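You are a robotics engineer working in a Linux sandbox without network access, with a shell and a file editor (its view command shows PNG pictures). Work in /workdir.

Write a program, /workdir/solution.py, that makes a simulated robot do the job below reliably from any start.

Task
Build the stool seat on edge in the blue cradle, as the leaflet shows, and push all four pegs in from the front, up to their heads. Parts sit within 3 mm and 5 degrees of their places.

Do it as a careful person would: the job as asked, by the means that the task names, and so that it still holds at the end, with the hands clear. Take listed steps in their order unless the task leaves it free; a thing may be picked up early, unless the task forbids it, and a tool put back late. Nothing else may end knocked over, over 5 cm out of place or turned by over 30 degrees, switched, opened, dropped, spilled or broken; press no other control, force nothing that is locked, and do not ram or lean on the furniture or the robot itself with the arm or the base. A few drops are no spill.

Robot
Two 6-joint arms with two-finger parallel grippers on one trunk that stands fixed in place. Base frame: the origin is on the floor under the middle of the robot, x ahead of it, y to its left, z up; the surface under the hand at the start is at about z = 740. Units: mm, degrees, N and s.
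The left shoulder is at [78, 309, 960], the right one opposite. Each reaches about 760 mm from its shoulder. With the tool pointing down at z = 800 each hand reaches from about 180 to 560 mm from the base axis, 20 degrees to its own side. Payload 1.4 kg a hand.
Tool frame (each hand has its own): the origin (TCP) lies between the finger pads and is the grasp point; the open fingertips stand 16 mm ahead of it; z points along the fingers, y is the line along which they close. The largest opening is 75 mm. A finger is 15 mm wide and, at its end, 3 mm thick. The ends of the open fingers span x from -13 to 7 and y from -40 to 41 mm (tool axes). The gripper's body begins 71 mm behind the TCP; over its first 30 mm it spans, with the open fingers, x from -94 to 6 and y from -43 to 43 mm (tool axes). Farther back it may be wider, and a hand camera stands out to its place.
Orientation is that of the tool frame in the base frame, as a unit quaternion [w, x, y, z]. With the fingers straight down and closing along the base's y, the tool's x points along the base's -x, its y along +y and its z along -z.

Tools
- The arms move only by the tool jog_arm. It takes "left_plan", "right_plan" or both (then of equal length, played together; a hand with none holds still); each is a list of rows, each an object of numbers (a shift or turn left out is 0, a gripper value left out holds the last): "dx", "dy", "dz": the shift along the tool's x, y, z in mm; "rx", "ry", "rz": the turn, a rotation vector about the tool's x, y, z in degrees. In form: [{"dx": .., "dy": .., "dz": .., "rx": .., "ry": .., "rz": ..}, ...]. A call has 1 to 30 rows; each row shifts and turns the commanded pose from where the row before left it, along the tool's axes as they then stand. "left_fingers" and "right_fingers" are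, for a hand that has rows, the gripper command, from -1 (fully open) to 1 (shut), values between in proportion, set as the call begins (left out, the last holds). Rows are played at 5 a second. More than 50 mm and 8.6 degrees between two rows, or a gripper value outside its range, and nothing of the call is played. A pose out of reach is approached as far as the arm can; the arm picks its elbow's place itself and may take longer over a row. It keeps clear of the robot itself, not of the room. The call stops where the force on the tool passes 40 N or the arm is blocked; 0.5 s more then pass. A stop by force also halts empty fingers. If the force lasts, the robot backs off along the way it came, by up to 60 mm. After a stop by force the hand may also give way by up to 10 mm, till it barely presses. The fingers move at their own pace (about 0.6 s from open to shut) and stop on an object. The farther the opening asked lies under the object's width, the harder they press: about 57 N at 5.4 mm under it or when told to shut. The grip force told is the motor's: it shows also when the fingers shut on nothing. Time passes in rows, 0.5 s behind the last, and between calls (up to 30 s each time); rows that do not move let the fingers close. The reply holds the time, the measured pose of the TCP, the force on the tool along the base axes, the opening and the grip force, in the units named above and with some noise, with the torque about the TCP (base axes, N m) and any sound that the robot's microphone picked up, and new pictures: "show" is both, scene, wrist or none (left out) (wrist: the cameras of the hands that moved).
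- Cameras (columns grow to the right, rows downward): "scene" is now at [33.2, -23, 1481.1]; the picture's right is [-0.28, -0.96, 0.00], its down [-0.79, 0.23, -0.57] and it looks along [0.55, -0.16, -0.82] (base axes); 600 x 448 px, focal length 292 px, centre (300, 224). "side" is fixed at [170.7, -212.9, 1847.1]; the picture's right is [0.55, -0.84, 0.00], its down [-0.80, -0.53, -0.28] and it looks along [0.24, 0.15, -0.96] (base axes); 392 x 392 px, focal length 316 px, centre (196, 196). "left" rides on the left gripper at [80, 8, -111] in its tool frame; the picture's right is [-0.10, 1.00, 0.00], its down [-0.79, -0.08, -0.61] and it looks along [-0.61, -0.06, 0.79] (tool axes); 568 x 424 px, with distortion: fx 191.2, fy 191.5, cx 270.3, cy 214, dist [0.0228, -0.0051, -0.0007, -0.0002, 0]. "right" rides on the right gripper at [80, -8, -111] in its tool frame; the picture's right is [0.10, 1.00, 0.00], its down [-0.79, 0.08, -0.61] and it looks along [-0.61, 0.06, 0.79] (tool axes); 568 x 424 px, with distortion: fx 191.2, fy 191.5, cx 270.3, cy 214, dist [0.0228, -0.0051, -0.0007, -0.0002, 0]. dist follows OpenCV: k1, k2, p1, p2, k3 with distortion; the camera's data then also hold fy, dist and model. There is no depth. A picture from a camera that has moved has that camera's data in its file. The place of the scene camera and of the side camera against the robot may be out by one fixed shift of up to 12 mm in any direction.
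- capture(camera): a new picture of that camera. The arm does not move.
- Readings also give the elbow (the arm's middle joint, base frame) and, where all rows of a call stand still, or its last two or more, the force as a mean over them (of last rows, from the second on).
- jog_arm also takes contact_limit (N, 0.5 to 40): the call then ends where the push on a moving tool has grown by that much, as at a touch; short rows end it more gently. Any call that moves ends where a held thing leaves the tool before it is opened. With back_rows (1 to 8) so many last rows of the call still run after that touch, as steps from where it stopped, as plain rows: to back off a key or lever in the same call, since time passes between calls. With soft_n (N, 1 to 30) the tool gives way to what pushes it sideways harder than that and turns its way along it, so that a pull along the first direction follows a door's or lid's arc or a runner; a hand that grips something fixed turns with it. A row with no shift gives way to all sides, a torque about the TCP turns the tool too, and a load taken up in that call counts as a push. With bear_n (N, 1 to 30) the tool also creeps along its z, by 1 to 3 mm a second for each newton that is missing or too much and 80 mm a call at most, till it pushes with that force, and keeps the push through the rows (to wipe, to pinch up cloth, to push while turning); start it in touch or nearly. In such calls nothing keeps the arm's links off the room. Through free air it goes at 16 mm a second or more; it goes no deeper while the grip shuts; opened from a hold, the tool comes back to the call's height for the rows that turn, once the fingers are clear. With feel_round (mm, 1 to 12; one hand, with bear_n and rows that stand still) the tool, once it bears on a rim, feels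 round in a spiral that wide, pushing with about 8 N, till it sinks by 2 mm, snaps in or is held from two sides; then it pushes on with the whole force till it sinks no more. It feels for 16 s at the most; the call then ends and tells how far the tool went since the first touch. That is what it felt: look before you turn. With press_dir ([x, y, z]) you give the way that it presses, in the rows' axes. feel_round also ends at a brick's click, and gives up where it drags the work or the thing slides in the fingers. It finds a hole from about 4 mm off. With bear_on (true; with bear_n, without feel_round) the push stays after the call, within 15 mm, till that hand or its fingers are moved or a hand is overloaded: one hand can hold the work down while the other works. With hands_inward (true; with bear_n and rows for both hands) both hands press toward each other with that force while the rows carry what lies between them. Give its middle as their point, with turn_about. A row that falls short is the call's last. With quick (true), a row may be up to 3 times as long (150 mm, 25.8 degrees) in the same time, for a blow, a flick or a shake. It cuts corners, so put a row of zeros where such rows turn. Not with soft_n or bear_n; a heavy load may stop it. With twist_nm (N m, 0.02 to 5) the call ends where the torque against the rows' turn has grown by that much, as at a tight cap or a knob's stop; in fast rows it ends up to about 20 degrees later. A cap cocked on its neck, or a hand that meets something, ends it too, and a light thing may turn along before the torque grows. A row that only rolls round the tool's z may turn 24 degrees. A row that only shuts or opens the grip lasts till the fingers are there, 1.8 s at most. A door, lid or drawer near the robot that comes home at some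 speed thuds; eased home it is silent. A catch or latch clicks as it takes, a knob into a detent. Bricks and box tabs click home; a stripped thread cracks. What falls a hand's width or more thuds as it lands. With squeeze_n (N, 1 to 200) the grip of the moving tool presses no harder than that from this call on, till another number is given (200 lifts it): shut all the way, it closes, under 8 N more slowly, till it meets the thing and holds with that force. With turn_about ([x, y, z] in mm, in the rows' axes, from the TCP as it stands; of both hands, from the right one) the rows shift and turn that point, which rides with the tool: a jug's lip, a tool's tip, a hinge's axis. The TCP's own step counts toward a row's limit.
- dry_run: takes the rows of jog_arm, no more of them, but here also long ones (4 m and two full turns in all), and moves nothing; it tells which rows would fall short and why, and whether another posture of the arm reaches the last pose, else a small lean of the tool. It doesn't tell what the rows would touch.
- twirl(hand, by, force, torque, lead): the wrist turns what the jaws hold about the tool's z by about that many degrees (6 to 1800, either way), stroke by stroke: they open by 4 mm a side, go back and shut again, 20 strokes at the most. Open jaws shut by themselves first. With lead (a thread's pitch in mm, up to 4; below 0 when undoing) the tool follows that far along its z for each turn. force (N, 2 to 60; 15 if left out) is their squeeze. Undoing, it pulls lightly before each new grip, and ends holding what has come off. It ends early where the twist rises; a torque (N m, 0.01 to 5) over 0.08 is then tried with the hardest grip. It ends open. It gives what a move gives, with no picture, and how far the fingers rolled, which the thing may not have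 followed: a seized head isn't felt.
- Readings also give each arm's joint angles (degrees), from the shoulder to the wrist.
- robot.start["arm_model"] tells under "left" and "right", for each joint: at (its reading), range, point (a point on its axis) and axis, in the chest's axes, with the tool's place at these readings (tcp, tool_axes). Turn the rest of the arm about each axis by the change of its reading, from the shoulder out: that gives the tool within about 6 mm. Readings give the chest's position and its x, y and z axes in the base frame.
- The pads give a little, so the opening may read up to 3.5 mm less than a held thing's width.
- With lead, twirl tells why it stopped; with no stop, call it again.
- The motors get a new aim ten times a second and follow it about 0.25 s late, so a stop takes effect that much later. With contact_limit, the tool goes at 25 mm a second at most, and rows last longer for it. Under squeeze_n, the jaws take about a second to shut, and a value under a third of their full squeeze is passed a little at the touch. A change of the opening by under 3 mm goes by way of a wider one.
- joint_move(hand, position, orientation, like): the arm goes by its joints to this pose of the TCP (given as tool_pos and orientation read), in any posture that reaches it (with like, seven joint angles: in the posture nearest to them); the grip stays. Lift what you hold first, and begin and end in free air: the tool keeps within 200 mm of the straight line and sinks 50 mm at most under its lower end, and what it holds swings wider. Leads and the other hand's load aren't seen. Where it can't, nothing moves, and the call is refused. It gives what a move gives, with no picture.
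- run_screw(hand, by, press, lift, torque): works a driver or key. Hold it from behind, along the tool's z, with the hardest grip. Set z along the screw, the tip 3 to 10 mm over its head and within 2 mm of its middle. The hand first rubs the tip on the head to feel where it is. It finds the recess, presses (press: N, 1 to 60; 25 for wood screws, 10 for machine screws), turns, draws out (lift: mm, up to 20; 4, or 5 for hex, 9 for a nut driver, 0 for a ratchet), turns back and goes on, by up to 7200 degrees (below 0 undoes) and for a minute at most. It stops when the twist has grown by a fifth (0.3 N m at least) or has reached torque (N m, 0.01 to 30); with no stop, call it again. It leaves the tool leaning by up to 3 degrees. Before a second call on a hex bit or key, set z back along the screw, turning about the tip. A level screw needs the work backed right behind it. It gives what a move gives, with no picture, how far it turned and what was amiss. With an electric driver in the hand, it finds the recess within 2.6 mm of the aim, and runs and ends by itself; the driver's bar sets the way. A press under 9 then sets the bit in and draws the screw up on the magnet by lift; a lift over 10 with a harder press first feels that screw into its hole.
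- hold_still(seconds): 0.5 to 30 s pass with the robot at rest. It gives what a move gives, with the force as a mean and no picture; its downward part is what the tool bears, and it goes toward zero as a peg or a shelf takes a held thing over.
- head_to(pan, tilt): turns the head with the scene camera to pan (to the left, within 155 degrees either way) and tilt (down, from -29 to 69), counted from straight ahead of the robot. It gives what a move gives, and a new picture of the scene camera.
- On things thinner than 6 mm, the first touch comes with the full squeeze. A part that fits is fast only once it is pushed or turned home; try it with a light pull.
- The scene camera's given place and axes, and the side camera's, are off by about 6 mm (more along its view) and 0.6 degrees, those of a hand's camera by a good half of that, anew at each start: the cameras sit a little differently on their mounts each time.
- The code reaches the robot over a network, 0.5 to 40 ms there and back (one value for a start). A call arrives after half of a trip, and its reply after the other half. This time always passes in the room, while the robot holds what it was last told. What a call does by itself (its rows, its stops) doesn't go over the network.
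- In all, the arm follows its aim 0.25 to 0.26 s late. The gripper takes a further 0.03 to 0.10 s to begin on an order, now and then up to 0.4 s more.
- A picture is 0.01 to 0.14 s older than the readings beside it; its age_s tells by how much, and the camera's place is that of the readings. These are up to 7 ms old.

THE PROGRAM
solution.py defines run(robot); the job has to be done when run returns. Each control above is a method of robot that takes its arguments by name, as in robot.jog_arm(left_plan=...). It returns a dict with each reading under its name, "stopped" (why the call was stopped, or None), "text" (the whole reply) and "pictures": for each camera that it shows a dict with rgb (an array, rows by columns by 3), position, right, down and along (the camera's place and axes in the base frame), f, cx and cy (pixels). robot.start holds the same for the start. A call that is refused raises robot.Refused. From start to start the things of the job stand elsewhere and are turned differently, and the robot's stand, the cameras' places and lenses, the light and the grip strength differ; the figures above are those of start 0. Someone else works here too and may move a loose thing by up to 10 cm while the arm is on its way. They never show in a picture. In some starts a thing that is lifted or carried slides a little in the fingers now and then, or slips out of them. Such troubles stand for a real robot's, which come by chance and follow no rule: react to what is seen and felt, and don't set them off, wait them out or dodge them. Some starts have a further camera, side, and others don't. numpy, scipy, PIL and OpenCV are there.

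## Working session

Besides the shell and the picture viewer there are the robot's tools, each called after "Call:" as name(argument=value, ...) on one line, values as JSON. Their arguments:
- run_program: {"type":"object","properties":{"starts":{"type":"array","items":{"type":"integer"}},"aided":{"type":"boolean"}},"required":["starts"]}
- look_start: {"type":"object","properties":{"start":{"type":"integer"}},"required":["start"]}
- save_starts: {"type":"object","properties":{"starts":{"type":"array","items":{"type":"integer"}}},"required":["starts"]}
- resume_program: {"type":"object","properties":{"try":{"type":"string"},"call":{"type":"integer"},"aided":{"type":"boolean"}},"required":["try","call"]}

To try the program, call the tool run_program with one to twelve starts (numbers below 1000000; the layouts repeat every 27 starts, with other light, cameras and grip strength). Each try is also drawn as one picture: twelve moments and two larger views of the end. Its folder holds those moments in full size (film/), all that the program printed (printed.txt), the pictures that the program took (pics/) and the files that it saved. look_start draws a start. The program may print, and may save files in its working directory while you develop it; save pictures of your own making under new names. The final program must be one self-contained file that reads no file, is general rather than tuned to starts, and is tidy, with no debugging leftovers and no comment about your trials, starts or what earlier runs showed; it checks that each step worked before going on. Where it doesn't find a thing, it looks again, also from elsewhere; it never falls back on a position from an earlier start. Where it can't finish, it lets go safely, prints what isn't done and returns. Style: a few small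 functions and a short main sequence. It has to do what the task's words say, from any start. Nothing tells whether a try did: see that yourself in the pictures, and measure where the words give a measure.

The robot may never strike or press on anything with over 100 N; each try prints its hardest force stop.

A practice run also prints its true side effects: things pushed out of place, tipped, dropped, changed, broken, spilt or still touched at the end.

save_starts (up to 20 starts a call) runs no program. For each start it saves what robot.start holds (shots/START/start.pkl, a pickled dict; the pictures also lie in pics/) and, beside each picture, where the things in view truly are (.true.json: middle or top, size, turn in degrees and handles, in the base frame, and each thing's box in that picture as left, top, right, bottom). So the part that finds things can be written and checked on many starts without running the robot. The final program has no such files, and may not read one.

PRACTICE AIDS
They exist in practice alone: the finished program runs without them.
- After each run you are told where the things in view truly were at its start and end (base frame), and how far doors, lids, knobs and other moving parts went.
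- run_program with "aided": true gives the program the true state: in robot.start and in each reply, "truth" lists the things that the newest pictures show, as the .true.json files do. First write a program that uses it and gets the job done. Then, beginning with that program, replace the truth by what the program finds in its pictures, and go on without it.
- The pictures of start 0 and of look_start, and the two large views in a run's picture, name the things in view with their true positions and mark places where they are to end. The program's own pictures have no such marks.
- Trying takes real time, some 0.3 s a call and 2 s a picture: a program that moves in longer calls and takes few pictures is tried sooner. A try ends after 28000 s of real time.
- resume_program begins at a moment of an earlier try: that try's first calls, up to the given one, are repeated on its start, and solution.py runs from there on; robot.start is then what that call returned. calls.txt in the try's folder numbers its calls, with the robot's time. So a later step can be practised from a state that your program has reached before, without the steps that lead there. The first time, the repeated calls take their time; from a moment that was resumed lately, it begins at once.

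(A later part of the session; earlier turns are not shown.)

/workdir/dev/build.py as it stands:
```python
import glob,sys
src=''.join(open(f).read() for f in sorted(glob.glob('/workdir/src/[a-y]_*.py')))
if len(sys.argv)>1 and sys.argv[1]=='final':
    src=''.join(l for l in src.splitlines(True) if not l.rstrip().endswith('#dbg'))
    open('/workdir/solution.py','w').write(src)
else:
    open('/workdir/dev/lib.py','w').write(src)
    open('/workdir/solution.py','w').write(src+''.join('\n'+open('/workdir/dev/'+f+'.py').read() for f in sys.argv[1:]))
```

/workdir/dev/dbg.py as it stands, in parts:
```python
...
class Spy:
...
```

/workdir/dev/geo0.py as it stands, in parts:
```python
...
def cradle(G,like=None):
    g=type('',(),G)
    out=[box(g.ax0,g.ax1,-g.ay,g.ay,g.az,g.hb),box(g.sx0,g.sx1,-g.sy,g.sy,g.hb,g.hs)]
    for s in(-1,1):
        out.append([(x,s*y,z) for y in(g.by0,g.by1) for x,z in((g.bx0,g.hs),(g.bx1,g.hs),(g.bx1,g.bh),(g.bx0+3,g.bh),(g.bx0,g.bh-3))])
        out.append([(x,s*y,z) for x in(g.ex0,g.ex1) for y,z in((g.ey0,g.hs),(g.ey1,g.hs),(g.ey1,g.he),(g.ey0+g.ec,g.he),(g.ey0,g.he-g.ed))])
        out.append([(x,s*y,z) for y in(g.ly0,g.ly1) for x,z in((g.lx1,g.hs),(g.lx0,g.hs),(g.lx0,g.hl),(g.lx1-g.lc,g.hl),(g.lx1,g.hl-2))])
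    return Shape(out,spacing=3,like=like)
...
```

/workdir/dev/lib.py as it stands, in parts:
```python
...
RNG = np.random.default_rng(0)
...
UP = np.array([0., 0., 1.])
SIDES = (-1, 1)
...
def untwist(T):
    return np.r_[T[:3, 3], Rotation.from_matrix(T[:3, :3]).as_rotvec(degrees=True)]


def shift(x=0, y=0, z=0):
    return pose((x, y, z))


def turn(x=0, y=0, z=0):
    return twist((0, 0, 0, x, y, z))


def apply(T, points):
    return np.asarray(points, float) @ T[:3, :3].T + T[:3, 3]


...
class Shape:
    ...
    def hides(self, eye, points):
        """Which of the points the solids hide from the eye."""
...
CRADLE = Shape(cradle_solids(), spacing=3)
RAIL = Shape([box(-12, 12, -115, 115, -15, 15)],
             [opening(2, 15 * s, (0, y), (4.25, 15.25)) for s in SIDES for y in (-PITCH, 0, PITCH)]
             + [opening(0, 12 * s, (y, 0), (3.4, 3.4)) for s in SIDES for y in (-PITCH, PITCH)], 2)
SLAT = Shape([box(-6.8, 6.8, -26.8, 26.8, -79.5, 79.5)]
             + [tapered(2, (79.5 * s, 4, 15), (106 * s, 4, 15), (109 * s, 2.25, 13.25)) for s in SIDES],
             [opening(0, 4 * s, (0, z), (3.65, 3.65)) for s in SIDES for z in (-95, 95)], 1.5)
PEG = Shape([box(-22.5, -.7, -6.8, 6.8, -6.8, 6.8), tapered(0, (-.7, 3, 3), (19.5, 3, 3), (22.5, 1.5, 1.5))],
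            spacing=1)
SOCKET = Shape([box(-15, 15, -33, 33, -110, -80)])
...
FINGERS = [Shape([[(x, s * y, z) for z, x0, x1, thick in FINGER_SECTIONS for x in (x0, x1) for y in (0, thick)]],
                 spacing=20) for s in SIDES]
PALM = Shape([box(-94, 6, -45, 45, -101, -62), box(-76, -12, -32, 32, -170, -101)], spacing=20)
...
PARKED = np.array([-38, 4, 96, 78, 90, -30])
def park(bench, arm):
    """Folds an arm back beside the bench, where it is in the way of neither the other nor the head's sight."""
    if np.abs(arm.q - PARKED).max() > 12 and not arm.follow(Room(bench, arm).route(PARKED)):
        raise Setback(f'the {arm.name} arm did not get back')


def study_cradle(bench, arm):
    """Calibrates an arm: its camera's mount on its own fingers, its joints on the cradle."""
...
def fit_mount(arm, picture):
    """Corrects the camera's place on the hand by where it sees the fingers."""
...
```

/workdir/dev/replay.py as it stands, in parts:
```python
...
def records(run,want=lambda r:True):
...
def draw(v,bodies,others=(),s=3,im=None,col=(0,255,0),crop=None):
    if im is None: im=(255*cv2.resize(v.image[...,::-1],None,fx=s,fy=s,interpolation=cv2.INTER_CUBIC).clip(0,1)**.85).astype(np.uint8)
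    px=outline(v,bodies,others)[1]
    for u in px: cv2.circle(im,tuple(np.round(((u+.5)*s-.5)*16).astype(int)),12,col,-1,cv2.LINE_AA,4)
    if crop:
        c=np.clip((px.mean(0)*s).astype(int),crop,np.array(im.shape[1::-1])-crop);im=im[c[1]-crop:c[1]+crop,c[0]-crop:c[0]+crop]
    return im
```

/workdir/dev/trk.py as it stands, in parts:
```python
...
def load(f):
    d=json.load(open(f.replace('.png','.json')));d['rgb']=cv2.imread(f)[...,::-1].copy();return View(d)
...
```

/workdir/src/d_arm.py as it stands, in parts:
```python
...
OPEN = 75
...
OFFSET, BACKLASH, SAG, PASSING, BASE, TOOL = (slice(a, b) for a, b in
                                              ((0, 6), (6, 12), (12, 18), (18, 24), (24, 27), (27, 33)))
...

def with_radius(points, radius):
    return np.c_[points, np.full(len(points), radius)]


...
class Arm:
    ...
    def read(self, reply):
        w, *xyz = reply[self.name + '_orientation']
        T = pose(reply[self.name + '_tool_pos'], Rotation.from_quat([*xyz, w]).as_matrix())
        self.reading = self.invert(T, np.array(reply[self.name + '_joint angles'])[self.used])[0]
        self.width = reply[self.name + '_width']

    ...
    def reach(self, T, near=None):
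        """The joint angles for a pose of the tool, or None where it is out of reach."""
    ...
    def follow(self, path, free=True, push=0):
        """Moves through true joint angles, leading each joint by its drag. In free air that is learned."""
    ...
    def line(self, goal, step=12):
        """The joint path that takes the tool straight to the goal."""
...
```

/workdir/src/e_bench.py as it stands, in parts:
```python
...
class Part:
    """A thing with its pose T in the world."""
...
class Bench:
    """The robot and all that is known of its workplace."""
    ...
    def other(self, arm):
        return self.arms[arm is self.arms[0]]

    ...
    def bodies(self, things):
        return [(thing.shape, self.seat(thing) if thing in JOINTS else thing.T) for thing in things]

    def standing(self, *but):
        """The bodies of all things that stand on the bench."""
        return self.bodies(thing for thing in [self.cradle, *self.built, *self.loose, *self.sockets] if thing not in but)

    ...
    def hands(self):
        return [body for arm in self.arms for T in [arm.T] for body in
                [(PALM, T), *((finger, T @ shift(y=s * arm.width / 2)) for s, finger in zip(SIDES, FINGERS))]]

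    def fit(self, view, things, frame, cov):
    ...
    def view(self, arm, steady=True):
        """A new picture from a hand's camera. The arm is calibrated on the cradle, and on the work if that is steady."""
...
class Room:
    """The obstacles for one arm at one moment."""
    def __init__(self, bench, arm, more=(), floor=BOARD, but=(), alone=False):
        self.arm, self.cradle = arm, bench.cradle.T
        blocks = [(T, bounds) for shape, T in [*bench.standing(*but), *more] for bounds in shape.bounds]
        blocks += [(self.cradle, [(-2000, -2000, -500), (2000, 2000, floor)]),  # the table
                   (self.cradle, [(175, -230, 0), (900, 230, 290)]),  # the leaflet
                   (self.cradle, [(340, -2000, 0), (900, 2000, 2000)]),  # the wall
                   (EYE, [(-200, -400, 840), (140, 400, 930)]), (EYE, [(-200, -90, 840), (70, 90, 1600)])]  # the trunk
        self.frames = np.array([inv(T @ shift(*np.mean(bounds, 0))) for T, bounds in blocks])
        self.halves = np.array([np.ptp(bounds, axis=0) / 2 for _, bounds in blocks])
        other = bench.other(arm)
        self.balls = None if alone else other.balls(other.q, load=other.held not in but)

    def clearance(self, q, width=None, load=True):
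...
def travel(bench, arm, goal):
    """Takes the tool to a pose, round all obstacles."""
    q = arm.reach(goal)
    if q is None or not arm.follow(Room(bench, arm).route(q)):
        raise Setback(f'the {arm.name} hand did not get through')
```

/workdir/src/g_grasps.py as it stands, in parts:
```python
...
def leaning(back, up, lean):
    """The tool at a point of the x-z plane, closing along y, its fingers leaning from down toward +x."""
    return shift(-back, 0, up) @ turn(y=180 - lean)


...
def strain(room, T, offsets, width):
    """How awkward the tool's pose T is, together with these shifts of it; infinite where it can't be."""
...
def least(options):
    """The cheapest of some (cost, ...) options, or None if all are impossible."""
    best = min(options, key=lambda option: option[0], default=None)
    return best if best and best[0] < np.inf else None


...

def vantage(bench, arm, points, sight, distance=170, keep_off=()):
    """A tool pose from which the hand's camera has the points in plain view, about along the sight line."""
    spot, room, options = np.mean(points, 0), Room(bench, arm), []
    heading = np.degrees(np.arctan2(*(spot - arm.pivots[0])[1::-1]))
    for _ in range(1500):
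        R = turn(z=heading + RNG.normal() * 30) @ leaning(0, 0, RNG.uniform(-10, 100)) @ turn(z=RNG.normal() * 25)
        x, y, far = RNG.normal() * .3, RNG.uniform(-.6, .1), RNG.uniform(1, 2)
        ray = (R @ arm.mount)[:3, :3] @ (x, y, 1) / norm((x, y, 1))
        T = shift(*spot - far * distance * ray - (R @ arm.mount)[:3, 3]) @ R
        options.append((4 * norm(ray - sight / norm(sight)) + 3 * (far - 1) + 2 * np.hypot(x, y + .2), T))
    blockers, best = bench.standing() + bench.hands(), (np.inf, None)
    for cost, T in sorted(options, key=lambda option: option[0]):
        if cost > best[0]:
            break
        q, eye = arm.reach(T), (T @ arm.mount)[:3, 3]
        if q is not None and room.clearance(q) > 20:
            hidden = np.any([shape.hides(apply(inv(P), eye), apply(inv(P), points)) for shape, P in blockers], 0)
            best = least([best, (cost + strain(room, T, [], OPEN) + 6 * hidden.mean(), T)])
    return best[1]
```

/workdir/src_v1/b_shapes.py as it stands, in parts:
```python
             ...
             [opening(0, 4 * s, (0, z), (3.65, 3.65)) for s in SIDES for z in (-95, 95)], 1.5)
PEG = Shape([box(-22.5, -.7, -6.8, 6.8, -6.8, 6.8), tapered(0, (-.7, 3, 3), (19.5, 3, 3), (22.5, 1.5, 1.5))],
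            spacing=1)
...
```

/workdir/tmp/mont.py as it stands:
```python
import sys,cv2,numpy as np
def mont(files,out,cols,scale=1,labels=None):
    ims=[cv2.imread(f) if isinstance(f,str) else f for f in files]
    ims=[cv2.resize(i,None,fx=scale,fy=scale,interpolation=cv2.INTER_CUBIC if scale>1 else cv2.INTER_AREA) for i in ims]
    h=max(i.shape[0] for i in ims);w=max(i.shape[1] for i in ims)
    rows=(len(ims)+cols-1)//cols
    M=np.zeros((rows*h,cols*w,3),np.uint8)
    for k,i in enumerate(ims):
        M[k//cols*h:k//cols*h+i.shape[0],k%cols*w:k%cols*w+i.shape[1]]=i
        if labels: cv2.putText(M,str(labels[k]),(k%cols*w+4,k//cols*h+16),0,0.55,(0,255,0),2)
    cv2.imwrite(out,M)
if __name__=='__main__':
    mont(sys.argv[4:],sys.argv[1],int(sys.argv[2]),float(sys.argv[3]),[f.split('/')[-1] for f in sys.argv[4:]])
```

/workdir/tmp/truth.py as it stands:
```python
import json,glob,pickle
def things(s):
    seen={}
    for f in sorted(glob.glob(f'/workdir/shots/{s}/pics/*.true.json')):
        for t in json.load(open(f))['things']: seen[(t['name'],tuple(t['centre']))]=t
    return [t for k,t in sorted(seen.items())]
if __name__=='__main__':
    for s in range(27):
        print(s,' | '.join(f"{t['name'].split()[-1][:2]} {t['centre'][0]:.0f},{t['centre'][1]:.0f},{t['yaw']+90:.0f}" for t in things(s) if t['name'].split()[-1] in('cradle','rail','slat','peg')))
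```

View /workdir/tmp/m.png

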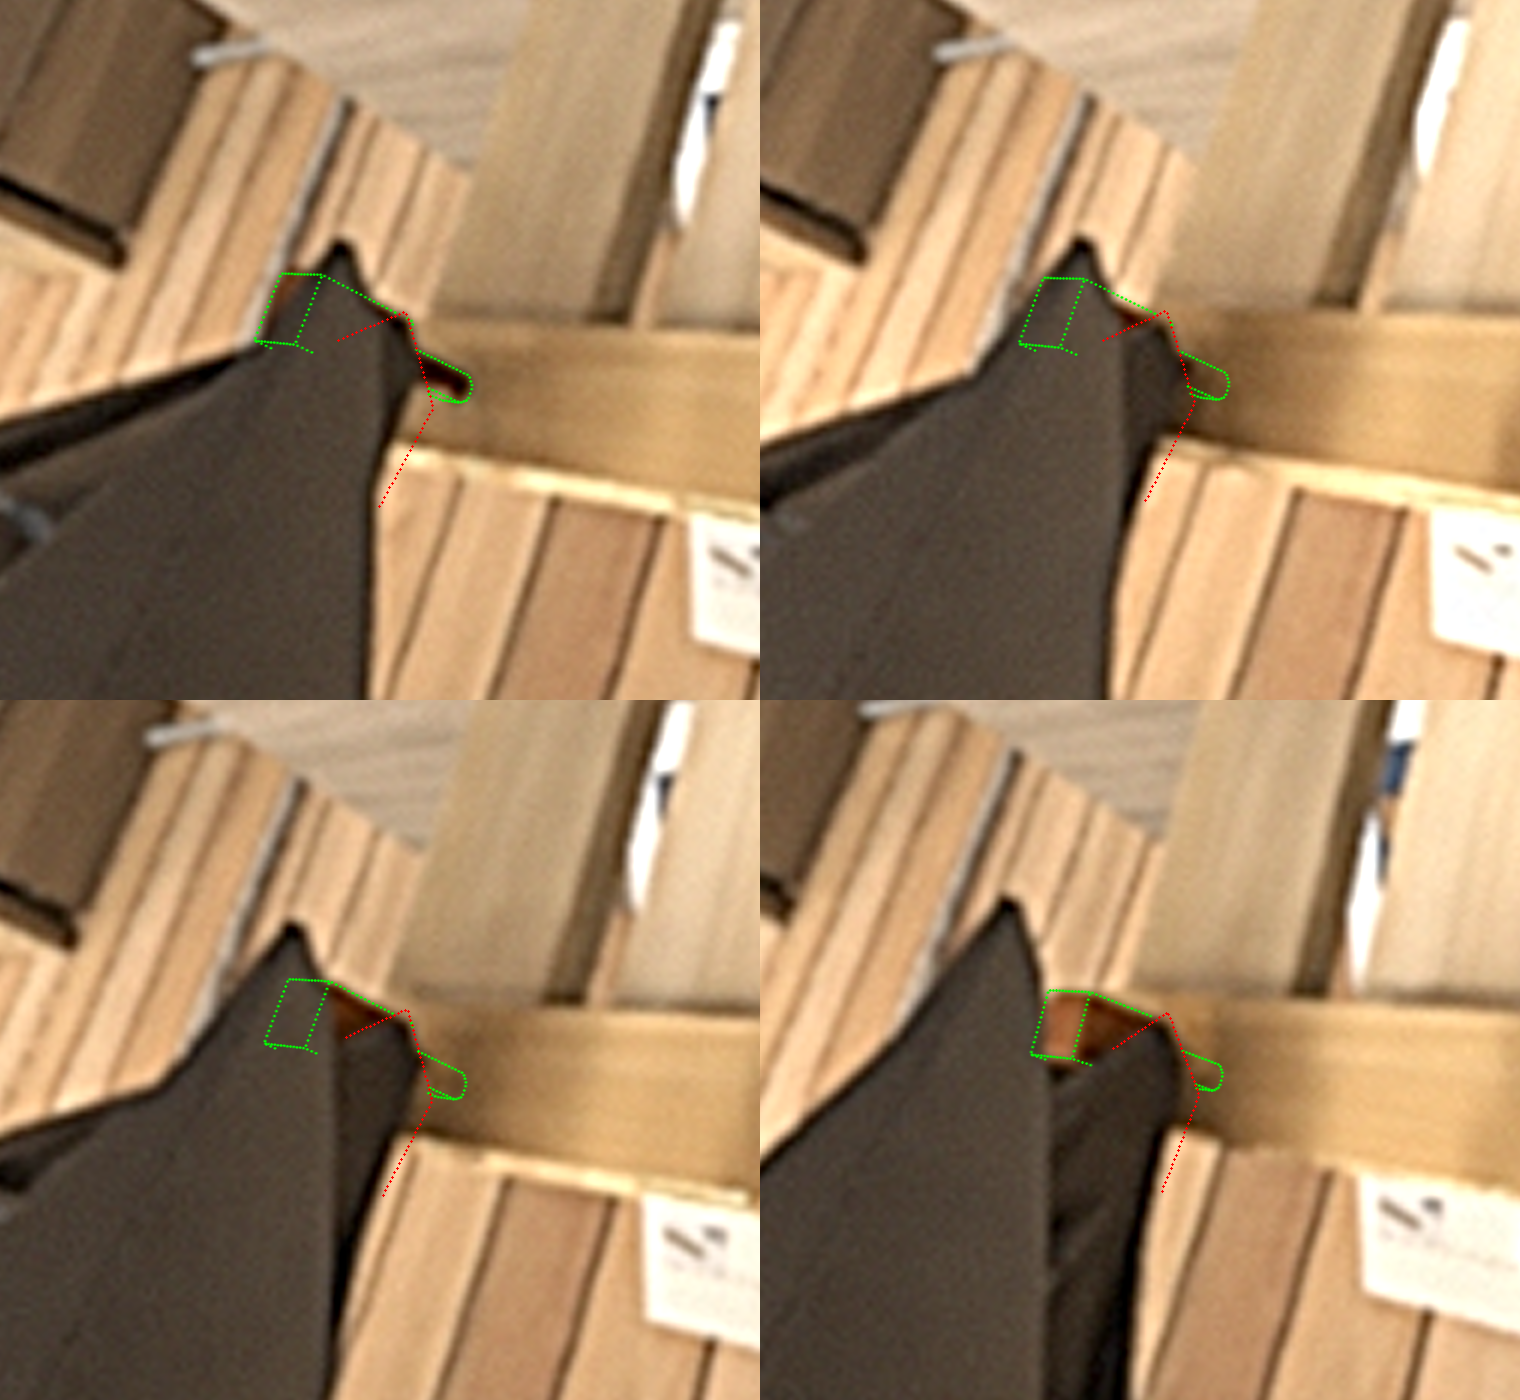

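```bash
cd /workdir && python3 - <<'E'
import sys;sys.path[:0]=['dev','tmp']
from replay import *
R=records('018_start1',lambda r:r['what']in('part','held') and r['n']<5)
ims=[]
Tt=shift(448,-237,756)@turn(z=-13)
for r in R:
    v=r['view'];print(r['what'],r['q'],untwist(inv(Tt)@r['bodies'][0][1]),v.T[:3,3],[t for t in r['truth'] if 'peg' in t[0] and abs(t[1][0]-450)<30])
    T=Tt if r['what']=='part' else r['bodies'][0][1]
    im=draw(v,[(PEG,T)],s=9,crop=230,col=(0,0,255));ims.append(im)
for r in R: ims.append(draw(r['view'],r['bodies'],s=9,crop=230))
mont(ims,'tmp/m.png',4,.85)
E
```

```text
part 0.7927005922489188 [ 2.13  0.23 -0.91 -0.01 -0.07 -0.19] [ 292.17 -211.54  880.37] [('square peg', [448.0, -237.0, 756.0], -103.0, 90)]
part 0.729302450494793 [ 2.01 -1.4  -0.56 -0.04 -0.41  0.03] [ 295.26 -211.5   829.77] [('square peg', [448.0, -237.0, 756.0], -103.0, 90)]
part 0.7057361051951958 [ 3.13 -0.86  1.01 -0.13 -0.66  0.09] [ 298.58 -214.96  789.32] [('square peg', [448.0, -237.0, 756.0], -103.0, 90)]
held 0.7827661452323339 [ 3.43  0.07 46.5  -0.22 -0.17  0.18] [ 300.24 -214.38  833.67] [('square peg', [448.0, -236.0, 801.0], -102.0, 90)]
```

View /workdir/tmp/m.png

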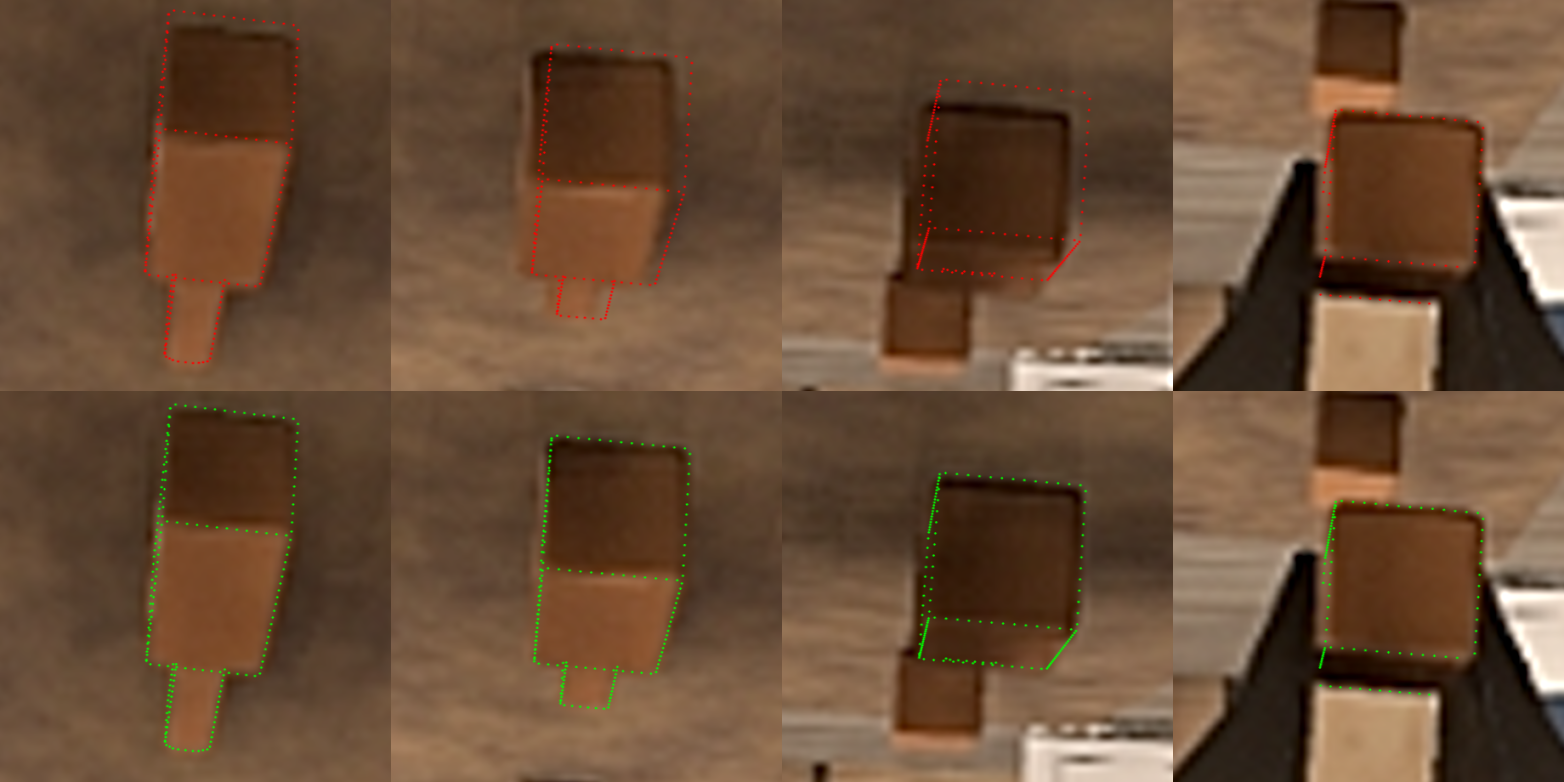

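```bash
cd /workdir
sed -i 's/PEG = Shape(\[box(-22.5, -.7, -6.8, 6.8, -6.8, 6.8)/PEG = Shape([box(-22.5, -.7, -6.55, 6.55, -6.55, 6.55)/' src/b_shapes.py && python3 dev/build.py && python3 - <<'E'
import sys;sys.path[:0]=['dev','tmp']
from mont import mont
import cv2
ims=[cv2.imread(f'shots/{s}/pics/000_scene.png') for s in (2,3,5,9,12,15,19,22,25)]
mont(ims,'tmp/m.png',3,.9,[2,3,5,9,12,15,19,22,25])
E
python3 tmp/truth.py | cut -c1-260
```

```text
0 ra 477,-496,107 | ra 489,-402,97 | cr 507,-120,0 | sl 456,206,-5 | sl 535,198,-5 | sl 615,191,-5 | pe 431,-338,7 | pe 476,93,-5 | pe 531,-327,7 | pe 575,84,-5
1 ra 481,-316,77 | ra 514,-384,68 | cr 507,-20,0 | sl 431,316,7 | sl 511,326,7 | sl 590,335,7 | pe 448,-237,-13 | pe 474,211,7 | pe 546,-258,-13 | pe 573,222,7
2 ra 367,-116,193 | ra 469,-506,-78 | cr 507,-120,0 | sl 420,247,-1 | sl 500,246,-1 | sl 580,245,-1 | pe 449,136,-1 | pe 472,-328,3 | pe 549,135,-1 | pe 572,-324,3
3 ra 116,-720,38 | ra 355,-548,-30 | cr 380,-337,-45 | sl 512,-15,-45 | sl 569,-72,-45 | sl 625,-128,-45 | pe 199,-451,-43 | pe 272,-518,-43 | pe 456,-114,-45 | pe 527,-185,-45
4 ra 498,-315,78 | ra 524,-208,87 | cr 507,80,0 | sl 397,434,5 | sl 476,441,5 | sl 556,448,5 | pe 436,327,5 | pe 479,-135,-3 | pe 536,336,5 | pe 578,-141,-3
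5 ra 489,-429,80 | ra 524,-508,266 | cr 507,-120,0 | sl 424,204,-4 | sl 504,197,-4 | sl 583,191,-4 | pe 446,92,-4 | pe 453,-351,-10 | pe 545,84,-4 | pe 551,-369,-10
6 ra 463,-438,65 | ra 507,-307,100 | cr 507,-20,0 | sl 408,326,8 | sl 487,337,8 | sl 566,348,8 | pe 447,-247,10 | pe 453,221,8 | pe 546,-230,10 | pe 552,235,8
7 ra 491,-450,265 | ra 565,-349,-78 | cr 507,-20,0 | sl 406,293,1 | sl 486,294,1 | sl 566,295,1 | pe 435,-220,1 | pe 438,184,1 | pe 535,-218,1 | pe 537,185,1
8 ra 470,-407,243 | ra 517,-303,87 | sl 452,339,-1 | sl 532,337,-1 | sl 612,335,-1 | pe 472,-230,-3 | pe 479,228,-1 | pe 572,-236,-3 | pe 579,226,-1
9 ra 507,-410,90 | ra 507,-342,90 | sl 460,286,-5 | sl 540,279,-5 | sl 619,273,-5 | pe 458,-272,0 | pe 481,174,-5 | pe 558,-272,0 | pe 580,165,-5
10 ra 524,-484,126 | ra 529,-359,97 | sl 437,259,5 | sl 517,267,5 | sl 596,274,5 | pe 471,-296,7 | pe 478,153,5 | pe 570,-284,7 | pe 577,162,5
11 ra 445,-253,83 | ra 499,-354,-79 | sl 415,395,-5 | sl 495,387,-5 | sl 574,380,-5 | pe 435,282,-5 | pe 464,-194,-2 | pe 535,273,-5 | pe 564,-197,-2
12 ra 521,-333,77 | ra 554,-498,99 | cr 507,-20,0 | sl 460,340,-8 | sl 539,330,-8 | sl 618,319,-8 | pe 429,-219,-2 | pe 475,227,-8 | pe 529,-223,-2 | pe 574,214,-8
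13 ra 450,-407,246 | ra 456,-292,-81 | cr 507,-20,0 | sl 415,301,11 | sl 494,316,11 | sl 573,331,11 | pe 454,-231,4 | pe 466,198,11 | pe 553,-224,4 | pe 564,217,11
14 ra 424,-463,77 | ra 424,-277,74 | cr 507,-70,0 | sl 420,298,-9 | sl 499,286,-9 | sl 578,273,-9 | pe 433,184,-9 | pe 448,-321,-13 | pe 532,169,-9 | pe 545,-345,-13
15 ra 497,-232,71 | ra 563,-388,92 | sl 424,406,0 | sl 504,406,0 | sl 584,405,0 | pe 454,296,0 | pe 472,-149,-19 | pe 554,295,0 | pe 567,-182,-19
16 ra 430,-450,-88 | ra 594,-362,76 | sl 391,277,4 | sl 471,283,4 | sl 551,289,4 | pe 429,170,4 | pe 460,-294,0 | pe 529,177,4 | pe 560,-294,0
17 ra 452,-278,-83 | ra 545,-405,59 | sl 415,297,15 | sl 492,318,15 | sl 570,339,15 | pe 457,-226,-1 | pe 473,199,15 | pe 557,-228,-1 | pe 569,225,15
18 ra 506,-437,26 | ra 521,-300,91 | sl 430,323,-10 | sl 509,309,-10 | sl 587,294,-10 | pe 440,210,-10 | pe 471,-231,1 | pe 538,191,-10 | pe 571,-230,1
19 ra 375,-211,163 | ra 451,-494,53 | sl 383,252,6 | sl 463,260,6 | sl 542,268,6 | pe 424,146,6 | pe 442,-274,-6 | pe 524,156,6 | pe 542,-283,-6
20 ra 383,-270,183 | ra 480,-461,116 | cr 507,-20,0 | sl 427,336,-9 | sl 507,324,-9 | sl 586,312,-9 | pe 441,223,-9 | pe 462,-230,1 | pe 540,208,-9 | pe 562,-228,1
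21 ra 451,-302,69 | ra 521,-254,74 | sl 388,399,9 | sl 468,411,9 | sl 547,423,9 | pe 435,295,9 | pe 492,-173,-16 | pe 534,310,9 | pe 588,-200,-16
22 ra 563,-350,97 | ra 620,-229,-83 | sl 466,386,-3 | sl 546,382,-3 | sl 626,378,-3 | pe 452,-209,7 | pe 491,275,-3 | pe 551,-197,7 | pe 590,270,-3
23 ra 433,-385,72 | ra 509,-340,79 | cr 507,-20,0 | sl 435,323,11 | sl 514,338,11 | sl 592,354,11 | pe 474,-261,-11 | pe 487,221,11 | pe 572,-281,-11 | pe 585,240,11
24 ra 466,-437,251 | ra 482,-342,87 | cr 507,-20,0 | sl 401,310,14 | sl 478,330,14 | sl 556,350,14 | pe 436,-270,-3 | pe 458,211,14 | pe 536,-275,-3 | pe 555,236,14
25 ra 438,-435,239 | ra 485,-324,92 | cr 507,-20,0 | sl 413,306,9 | sl 492,318,9 | sl 571,330,9 | pe 434,-256,2 | pe 460,202,9 | pe 534,-253,2 | pe 559,217,9
26 ra 507,-200,90 | ra 560,-391,259 | sl 396,414,1 | sl 476,416,1 | sl 555,418,1 | pe 428,305,1 | pe 457,-130,0 | pe 528,307,1 | pe 557,-130,0
```

View /workdir/tmp/m.png

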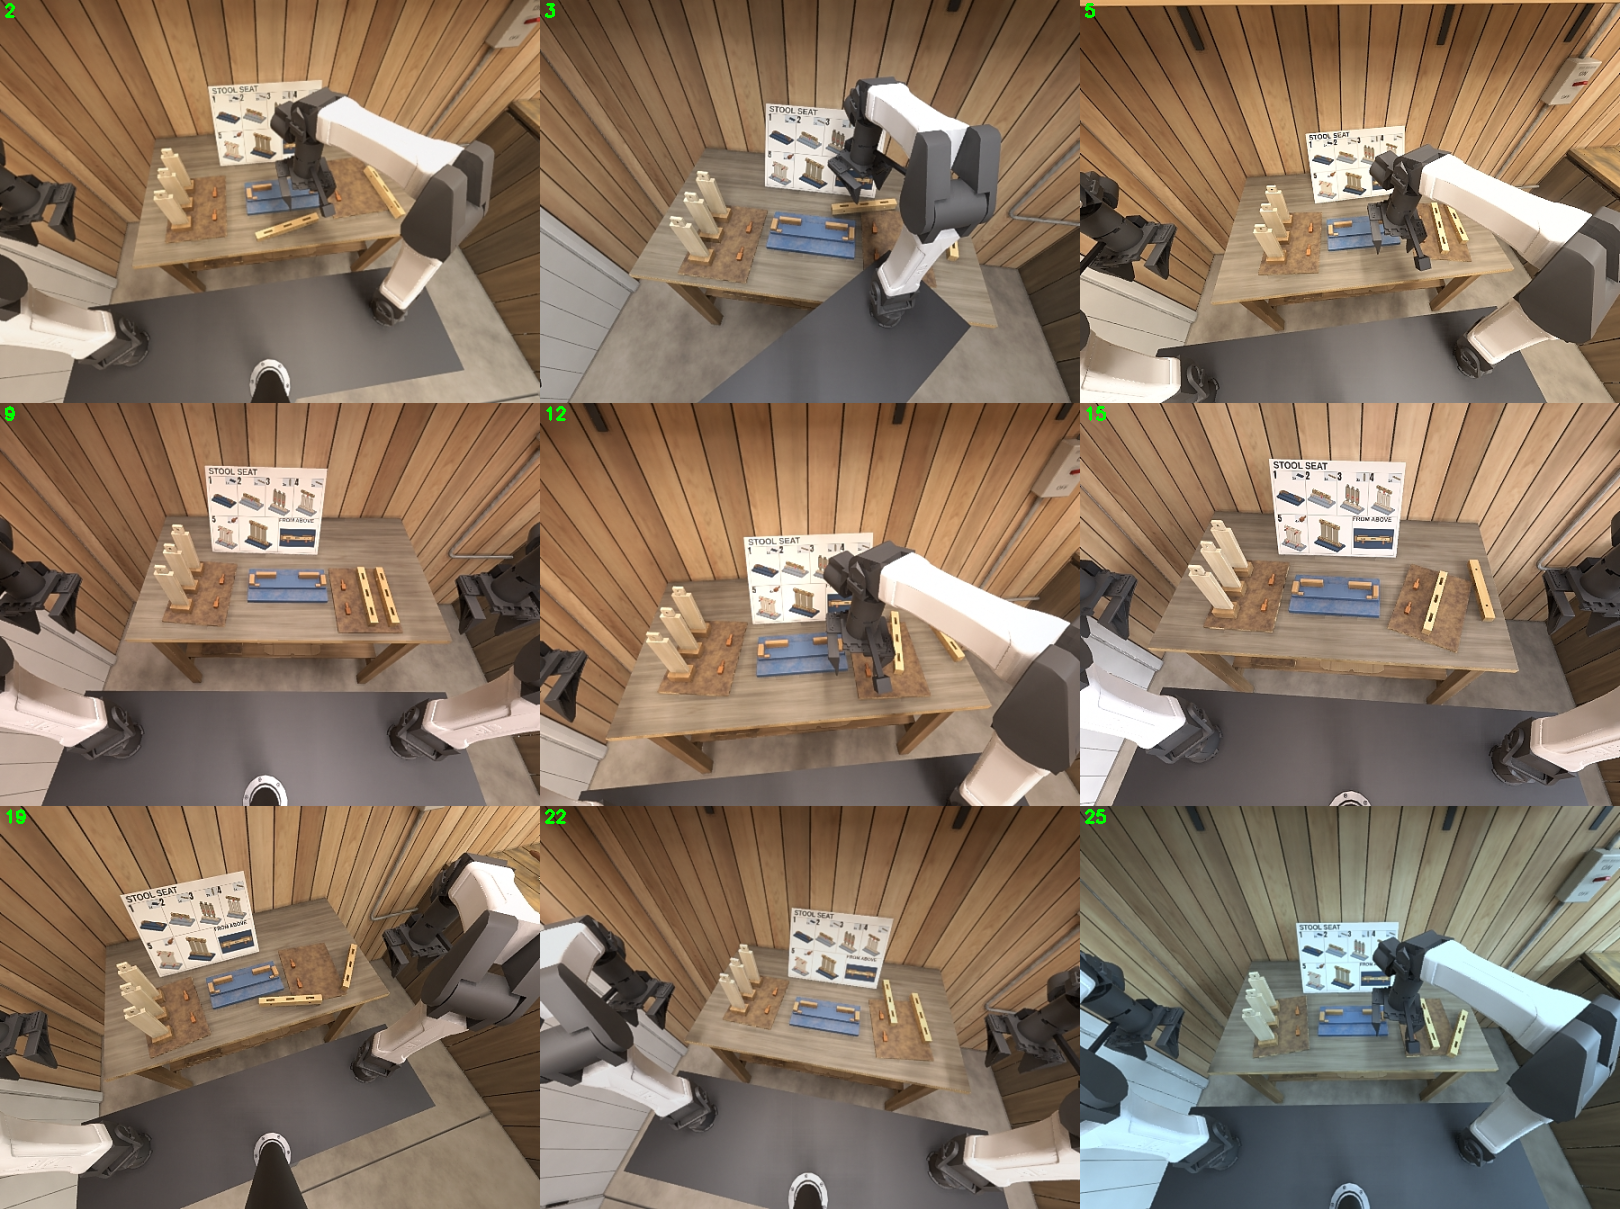

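```bash
cd /workdir && python3 - <<'E'
s=open('src/g_grasps.py').read()
a=s.index("def vantage")
s=s[:a]+'''def vantage(bench, arm, points, sight, distance, more=()):
    """A tool pose from which the hand's camera has the points in plain view, about along the sight line."""
    spot, room, options = np.mean(points, 0), Room(bench, arm, more), []
    heading = np.degrees(np.arctan2(*(spot - arm.pivots[0])[1::-1]))
    for _ in range(1500):
        R = turn(z=heading + RNG.normal() * 30) @ leaning(0, 0, RNG.uniform(-10, 100)) @ turn(z=RNG.normal() * 25)
        x, y, far = RNG.normal() * .3, RNG.uniform(-.7, -.1), RNG.uniform(1, 2)
        ray = (R @ arm.mount)[:3, :3] @ (x, y, 1) / norm((x, y, 1))
        T = shift(*spot - far * distance * ray - (R @ arm.mount)[:3, 3]) @ R
        options.append((4 * norm(ray - sight / norm(sight)) + 3 * (far - 1) + 1.5 * np.hypot(x, y + .35), T))
    blockers, best = bench.standing() + bench.other(arm).bodies(), (np.inf, None)
    for cost, T in sorted(options, key=lambda option: option[0]):
        if cost > best[0]:
            break
        q, camera = arm.reach(T), T @ arm.mount
        if q is not None and room.clearance(q, OPEN) > 20:
            x, y, z = apply(inv(camera), points).T
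            hidden = np.any([np.abs(x) > 1.25 * z, np.abs(y) > z, *(shape.hides(apply(inv(P), camera[:3, 3]), apply(inv(P), points))
                                                                  for shape, P in blockers + hand_bodies(T, OPEN))], 0)
            best = least([best, (cost + strain(room, T, [], OPEN) + 6 * hidden.mean(), T)]) or best
    return best[1]
'''
open('src/g_grasps.py','w').write(s)
s=open('src/e_bench.py').read()
s=s.replace('''        return [body for arm in self.arms for T in [arm.T] for body in
                [(PALM, T), *((finger, T @ shift(y=s * arm.width / 2)) for s, finger in zip(SIDES, FINGERS))]]
''','''        return [body for arm in self.arms for body in hand_bodies(arm.T, arm.width)]
''')
open('src/e_bench.py','w').write(s)
s=open('src/g_grasps.py').read()
s=s.replace("    blockers, best = bench.standing() + bench.other(arm).bodies(), (np.inf, None)","    other = bench.other(arm)\n    blockers, best = bench.standing() + hand_bodies(other.T, other.width), (np.inf, None)")
open('src/g_grasps.py','w').write(s)
s=open('src/d_arm.py').read()
s=s.replace("def with_radius(",'''def hand_bodies(T, width):
    return [(PALM, T), *((finger, T @ shift(y=s * width / 2)) for s, finger in zip(SIDES, FINGERS))]


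def with_radius(''')
open('src/d_arm.py','w').write(s)
E
cat > dev/x9.py <<'E'
def run(robot):
    robot=Spy(robot);b=Bench(robot);out=dict(start=robot.start['pictures'],wrist=[])
    for a in b.arms: fit_mount(a,robot.start['pictures'][a.name])
    for a in b.arms: a.follow(np.linspace(a.q,PARKED,12)[1:])
    pan,tilt=robot.start['head pan, tilt']
    r=robot.head_to(pan=pan,tilt=tilt);out['scene']=r['pictures']['scene'];out['truth']=r['truth']
    for t in r['truth']:
        k=t['name'].split()[-1];T=shift(*t['centre'])@turn(z=t['yaw']+90)
        if k=='cradle': b.cradle=Part(CRADLE,shift(0,0,-30)@T)
        if k in('rail','slat','peg'): b.loose.append(Part(dict(rail=RAIL,slat=SLAT,peg=PEG)[k],T))
    b.sockets=[Part(SOCKET,p.T) for p in b.loose if p.shape is SLAT]
    pan=np.degrees(np.arctan2(*b.cradle.T[1::-1,3]));out['scene2']=robot.head_to(pan=pan,tilt=56)['pictures']['scene']
    for a,s in zip(b.arms,(1,-1)):
        study_cradle(b,a)
        pts=apply(b.cradle.T,[(x,s*y,25) for x in(-120,0,120) for y in(180,310,440)])
        V=vantage(b,a,pts,b.cradle.T[:3,0]*.4-UP,330);travel(b,a,V);v=b.view(a)
        out['wrist'].append(dict(robot.last['pictures'][a.name],T=v.T,hands=[(x.T,x.width) for x in b.arms]))
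        park(b,a)
    print([a.errors[OFFSET].round(1) for a in b.arms],[l.split()[2] for l in open('fits.txt') if 'fixed' in l])
    pickle.dump(out,open('survey.pkl','wb'))
E
python3 dev/build.py dbg x9; python3 - <<'E'
import pickle,numpy as np
for s in range(27):
    d=pickle.load(open(f'/workdir/shots/{s}/start.pkl','rb'));print(s,d['left_tool_pos'],d['right_tool_pos'],d['head pan, tilt'],d['left_joint angles'],d['chest position'])
E
```

```text
0 [287.4, 431.0, 995.6] [285.7, -171.4, 1025.7] [-16.2, 54.9] [-25.8, 6.5, 0.0, 94.2, 79.4, 90.1, -25.2] [0.2, 0.0, 960.0]
1 [252.2, 474.6, 997.9] [305.9, -132.1, 999.3] [-2.2, 54.4] [-36.7, 4.2, 0.0, 96.0, 79.1, 89.9, -35.8] [0.1, -0.1, 959.9]
2 [279.4, 440.2, 1020.2] [307.1, -133.2, 998.8] [-7.0, 58.0] [-27.8, 6.7, 0.0, 88.5, 85.2, 90.7, -27.1] [-0.0, -0.1, 960.0]
3 [308.3, 304.0, 993.5] [275.3, -424.9, 997.4] [-37.1, 50.9] [-0.5, 3.7, 0.0, 97.6, 77.9, 90.5, -0.8] [-0.0, -0.0, 960.1]
4 [314.9, 245.3, 997.7] [296.8, -401.8, 994.2] [10.0, 57.8] [11.2, 6.5, 0.0, 93.5, 79.4, 91.3, 10.6] [-0.0, 0.1, 959.9]
5 [288.4, 429.0, 994.8] [292.3, -160.1, 997.1] [-7.1, 49.4] [-24.9, 6.8, 0.0, 94.2, 79.4, 91.1, -24.0] [-0.1, -0.2, 960.0]
6 [253.1, 479.0, 996.0] [305.7, -137.0, 998.4] [-0.6, 51.0] [-36.8, 5.4, 0.0, 95.3, 79.2, 90.6, -36.1] [-0.1, -0.1, 960.0]
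7 [250.5, 471.8, 996.8] [305.7, -130.5, 998.2] [-2.9, 58.2] [-36.5, 3.8, 0.0, 96.8, 79.0, 89.8, -35.6] [-0.0, -0.1, 960.0]
8 [249.1, 478.2, 1014.6] [273.7, -441.6, 995.8] [-0.1, 62.8] [-37.1, 5.7, 0.0, 90.9, 84.0, 90.6, -36.3] [-0.2, 0.0, 959.9]
9 [260.6, 460.7, 995.4] [264.3, -465.5, 994.1] [-0.1, 58.1] [-33.0, 6.0, 0.0, 95.1, 80.5, 90.8, -32.0] [-0.2, -0.1, 960.0]
10 [272.8, 453.4, 995.9] [254.3, -473.1, 995.7] [5.7, 51.4] [-31.0, 6.5, 0.0, 94.2, 79.9, 89.9, -30.3] [-0.1, -0.0, 960.2]
11 [229.5, 496.8, 992.9] [288.9, -422.8, 994.8] [0.4, 56.5] [-42.1, 4.6, 0.0, 97.1, 78.9, 91.2, -41.4] [-0.1, 0.1, 960.1]
12 [252.8, 468.0, 994.0] [306.2, -128.9, 998.5] [-4.7, 47.9] [-35.6, 5.4, 0.0, 96.0, 80.1, 89.8, -34.7] [0.0, -0.1, 960.0]
13 [252.7, 477.0, 994.9] [309.5, -122.7, 998.3] [-7.0, 60.9] [-36.3, 5.5, 0.0, 95.6, 79.2, 91.1, -35.4] [-0.1, -0.1, 960.0]
14 [261.4, 468.5, 996.2] [262.3, -87.7, 998.2] [-7.5, 58.2] [-34.5, 5.9, 0.0, 94.8, 79.6, 90.2, -33.7] [-0.1, -0.0, 959.9]
15 [227.9, 497.8, 994.3] [291.3, -419.2, 994.4] [3.0, 57.9] [-43.4, 4.1, 0.0, 97.1, 79.0, 89.5, -42.6] [0.1, -0.1, 960.1]
16 [266.9, 453.4, 1023.2] [256.4, -468.9, 995.7] [-4.0, 57.8] [-31.6, 6.1, 0.0, 88.4, 86.2, 89.9, -31.0] [-0.1, -0.0, 959.7]
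17 [253.7, 474.0, 995.3] [273.8, -447.2, 1019.2] [-5.9, 59.3] [-36.2, 5.5, 0.0, 95.5, 79.6, 90.2, -35.4] [0.1, -0.1, 960.1]
18 [253.3, 471.9, 1021.0] [268.4, -452.8, 995.1] [2.4, 56.5] [-35.5, 6.3, 0.0, 88.8, 86.1, 90.8, -34.8] [0.0, 0.0, 959.9]
19 [271.1, 448.0, 996.3] [250.1, -476.1, 996.3] [-17.6, 62.6] [-29.9, 5.7, 0.0, 95.1, 79.9, 90.7, -29.1] [0.1, -0.1, 960.0]
20 [251.4, 470.9, 996.2] [305.1, -134.1, 998.6] [-0.8, 53.9] [-35.9, 5.4, 0.0, 95.5, 80.4, 90.5, -35.2] [-0.1, -0.1, 959.8]
21 [218.0, 507.3, 996.0] [290.7, -410.4, 995.4] [13.0, 50.1] [-45.3, 4.6, 0.0, 96.4, 79.8, 91.0, -44.5] [0.0, -0.1, 960.0]
22 [233.0, 496.4, 995.0] [285.3, -425.8, 994.7] [10.6, 54.7] [-41.7, 5.4, 0.0, 95.8, 79.7, 90.9, -40.9] [-0.0, 0.1, 960.1]
23 [250.4, 472.6, 996.3] [269.8, -81.0, 1033.0] [-1.9, 56.1] [-36.6, 5.4, 0.0, 95.5, 80.4, 89.8, -35.9] [0.0, -0.0, 959.9]
24 [255.8, 472.7, 994.2] [304.8, -135.3, 999.1] [-5.0, 60.3] [-35.6, 5.8, 0.0, 95.5, 79.4, 90.5, -34.8] [0.1, 0.2, 960.2]
25 [256.0, 473.8, 994.8] [310.6, -123.7, 997.6] [-0.5, 53.1] [-35.5, 5.7, 0.0, 95.4, 79.3, 90.9, -34.8] [0.1, 0.0, 960.2]
26 [220.4, 504.7, 996.8] [290.2, -412.5, 995.4] [9.9, 65.9] [-44.6, 3.6, 0.0, 97.1, 79.0, 91.0, -43.8] [-0.0, 0.1, 960.0]
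```

Call:
run_program(starts=[2,3,25], aided=true)

```text
start 2: the program crashed; ended at 8 s after 3 calls; force stops 0; side effects: none; picture: runs/020_start2/film.png
truly, at the start (base frame, mm): seat slat middle [420.0, 247.0, 859.0], turned -91.0 degrees; seat slat middle [500.0, 246.0, 859.0], turned -91.0 degrees; seat slat middle [580.0, 245.0, 859.0], turned -91.0 degrees; mortised rail middle [367.0, -116.0, 755.0], turned 103.0 degrees; square peg middle [449.0, 136.0, 756.0], turned -91.0 degrees; square peg middle [472.0, -328.0, 756.0], turned -87.0 degrees; mortised rail middle [469.0, -506.0, 762.0], turned -168.0 degrees; square peg middle [549.0, 135.0, 756.0], turned -91.0 degrees; square peg middle [572.0, -324.0, 756.0], turned -87.0 degrees; seat cradle middle [507.0, -120.0, 770.0], turned -90.0 degrees; parts board middle [500.0, 201.0, 759.0], turned -91.0 degrees; parts board middle [524.0, -391.0, 744.0], turned -87.0 degrees
truly, at the end (base frame, mm): seat slat middle [420.0, 247.0, 859.0], turned -91.0 degrees; seat slat middle [500.0, 246.0, 859.0], turned -91.0 degrees; seat slat middle [580.0, 245.0, 859.0], turned -91.0 degrees; mortised rail middle [367.0, -116.0, 755.0], turned 103.0 degrees; square peg middle [449.0, 136.0, 756.0], turned -91.0 degrees; square peg middle [472.0, -328.0, 756.0], turned -87.0 degrees; mortised rail middle [469.0, -506.0, 762.0], turned -168.0 degrees; square peg middle [549.0, 135.0, 756.0], turned -91.0 degrees; square peg middle [572.0, -324.0, 756.0], turned -87.0 degrees; parts board middle [524.0, -391.0, 744.0], turned -87.0 degrees; parts board middle [500.0, 201.0, 759.0], turned -91.0 degrees
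mount left [ 3.2 -1.1 -5.8  0.  -0.  -0.2] 0.82
mount right [-2.5 -2.2 -5.7  0.  -0.2 -0.3] 0.85
Traceback (most recent call last):
  File "solution.py", line 1069, in run
    pan=np.degrees(np.arctan2(*b.cradle.T[1::-1,3]));out['scene2']=robot.head_to(pan=pan,tilt=56)['pictures']['scene']
                               ^^^^^^^^^^
AttributeError: 'NoneType' object has no attribute 'T'

start 3: the program ran to its end; ended at 59 s after 24 calls; force stops 0; side effects: none; picture: runs/020_start3/film.png
truly, at the start (base frame, mm): seat slat middle [512.0, -15.0, 859.0], turned -135.0 degrees; seat slat middle [569.0, -72.0, 859.0], turned -135.0 degrees; seat slat middle [625.0, -128.0, 859.0], turned -135.0 degrees; mortised rail middle [116.0, -720.0, 755.0], turned -52.0 degrees; square peg middle [456.0, -114.0, 756.0], turned -135.0 degrees; square peg middle [199.0, -451.0, 756.0], turned -133.0 degrees; mortised rail middle [355.0, -548.0, 764.0], turned -120.0 degrees; square peg middle [527.0, -185.0, 756.0], turned -135.0 degrees; square peg middle [272.0, -518.0, 756.0], turned -133.0 degrees; seat cradle middle [380.0, -337.0, 770.0], turned -135.0 degrees; parts board middle [191.0, -532.0, 744.0], turned -133.0 degrees; seat leaflet middle [585.0, -542.0, 873.0], turned -135.0 degrees
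truly, at the end (base frame, mm): seat slat middle [512.0, -15.0, 859.0], turned -135.0 degrees; seat slat middle [569.0, -72.0, 859.0], turned -135.0 degrees; seat slat middle [625.0, -128.0, 859.0], turned -135.0 degrees; mortised rail middle [116.0, -720.0, 755.0], turned -52.0 degrees; square peg middle [456.0, -114.0, 756.0], turned -135.0 degrees; square peg middle [199.0, -451.0, 756.0], turned -133.0 degrees; mortised rail middle [355.0, -548.0, 764.0], turned -120.0 degrees; square peg middle [527.0, -185.0, 756.0], turned -135.0 degrees; square peg middle [272.0, -518.0, 756.0], turned -133.0 degrees; parts board middle [191.0, -532.0, 744.0], turned -133.0 degrees; seat cradle middle [380.0, -337.0, 770.0], turned -135.0 degrees; seat leaflet middle [585.0, -542.0, 873.0], turned -135.0 degrees
mount left [ 1.3  0.1 -5.4 -0.1  0.2  0.4] 0.83
mount right [-2.6  3.4  6.3  0.2 -0.2 -0.1] 0.82
[array([ 0.6,  0.6,  0.3,  0.7, -0. ,  2.6]), array([ 0.2,  1. ,  0.2, -1.5,  0.2,  1.1])] ['q0.85', 'q0.83', 'q0.69', 'q0.82', 'q0.84', 'q0.73', 'q0.76', 'q0.70', 'q0.74']

start 25: the program crashed; ended at 7 s after 3 calls; force stops 0; side effects: none; picture: runs/020_start25/film.png
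truly, at the start (base frame, mm): seat slat middle [413.0, 306.0, 859.0], turned -81.0 degrees; seat slat middle [492.0, 318.0, 859.0], turned -81.0 degrees; seat slat middle [571.0, 330.0, 859.0], turned -81.0 degrees; mortised rail middle [485.0, -324.0, 764.0], turned 2.0 degrees; square peg middle [460.0, 202.0, 756.0], turned -81.0 degrees; square peg middle [434.0, -256.0, 756.0], turned -88.0 degrees; mortised rail middle [438.0, -435.0, 763.0], turned 149.0 degrees; square peg middle [559.0, 217.0, 756.0], turned -81.0 degrees; square peg middle [534.0, -253.0, 756.0], turned -88.0 degrees; seat cradle middle [507.0, -20.0, 770.0], turned -90.0 degrees; parts board middle [485.0, -319.0, 744.0], turned -88.0 degrees; parts board middle [499.0, 274.0, 759.0], turned -81.0 degrees
truly, at the end (base frame, mm): seat slat middle [413.0, 306.0, 859.0], turned -81.0 degrees; seat slat middle [492.0, 318.0, 859.0], turned -81.0 degrees; seat slat middle [571.0, 330.0, 859.0], turned -81.0 degrees; mortised rail middle [485.0, -324.0, 764.0], turned 2.0 degrees; square peg middle [460.0, 202.0, 756.0], turned -81.0 degrees; square peg middle [434.0, -256.0, 756.0], turned -88.0 degrees; mortised rail middle [438.0, -435.0, 763.0], turned 149.0 degrees; square peg middle [559.0, 217.0, 756.0], turned -81.0 degrees; square peg middle [534.0, -253.0, 756.0], turned -88.0 degrees; parts board middle [485.0, -319.0, 744.0], turned -88.0 degrees; parts board middle [499.0, 274.0, 759.0], turned -81.0 degrees
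mount left [-3.7 -4.7 -1.8  0.1 -0.   0.4] 0.79
mount right [ 0.4 -2.3  2.2 -0.2 -0.  -0. ] 0.83
Traceback (most recent call last):
  File "solution.py", line 1069, in run
    pan=np.degrees(np.arctan2(*b.cradle.T[1::-1,3]));out['scene2']=robot.head_to(pan=pan,tilt=56)['pictures']['scene']
                               ^^^^^^^^^^
AttributeError: 'NoneType' object has no attribute 'T'
```

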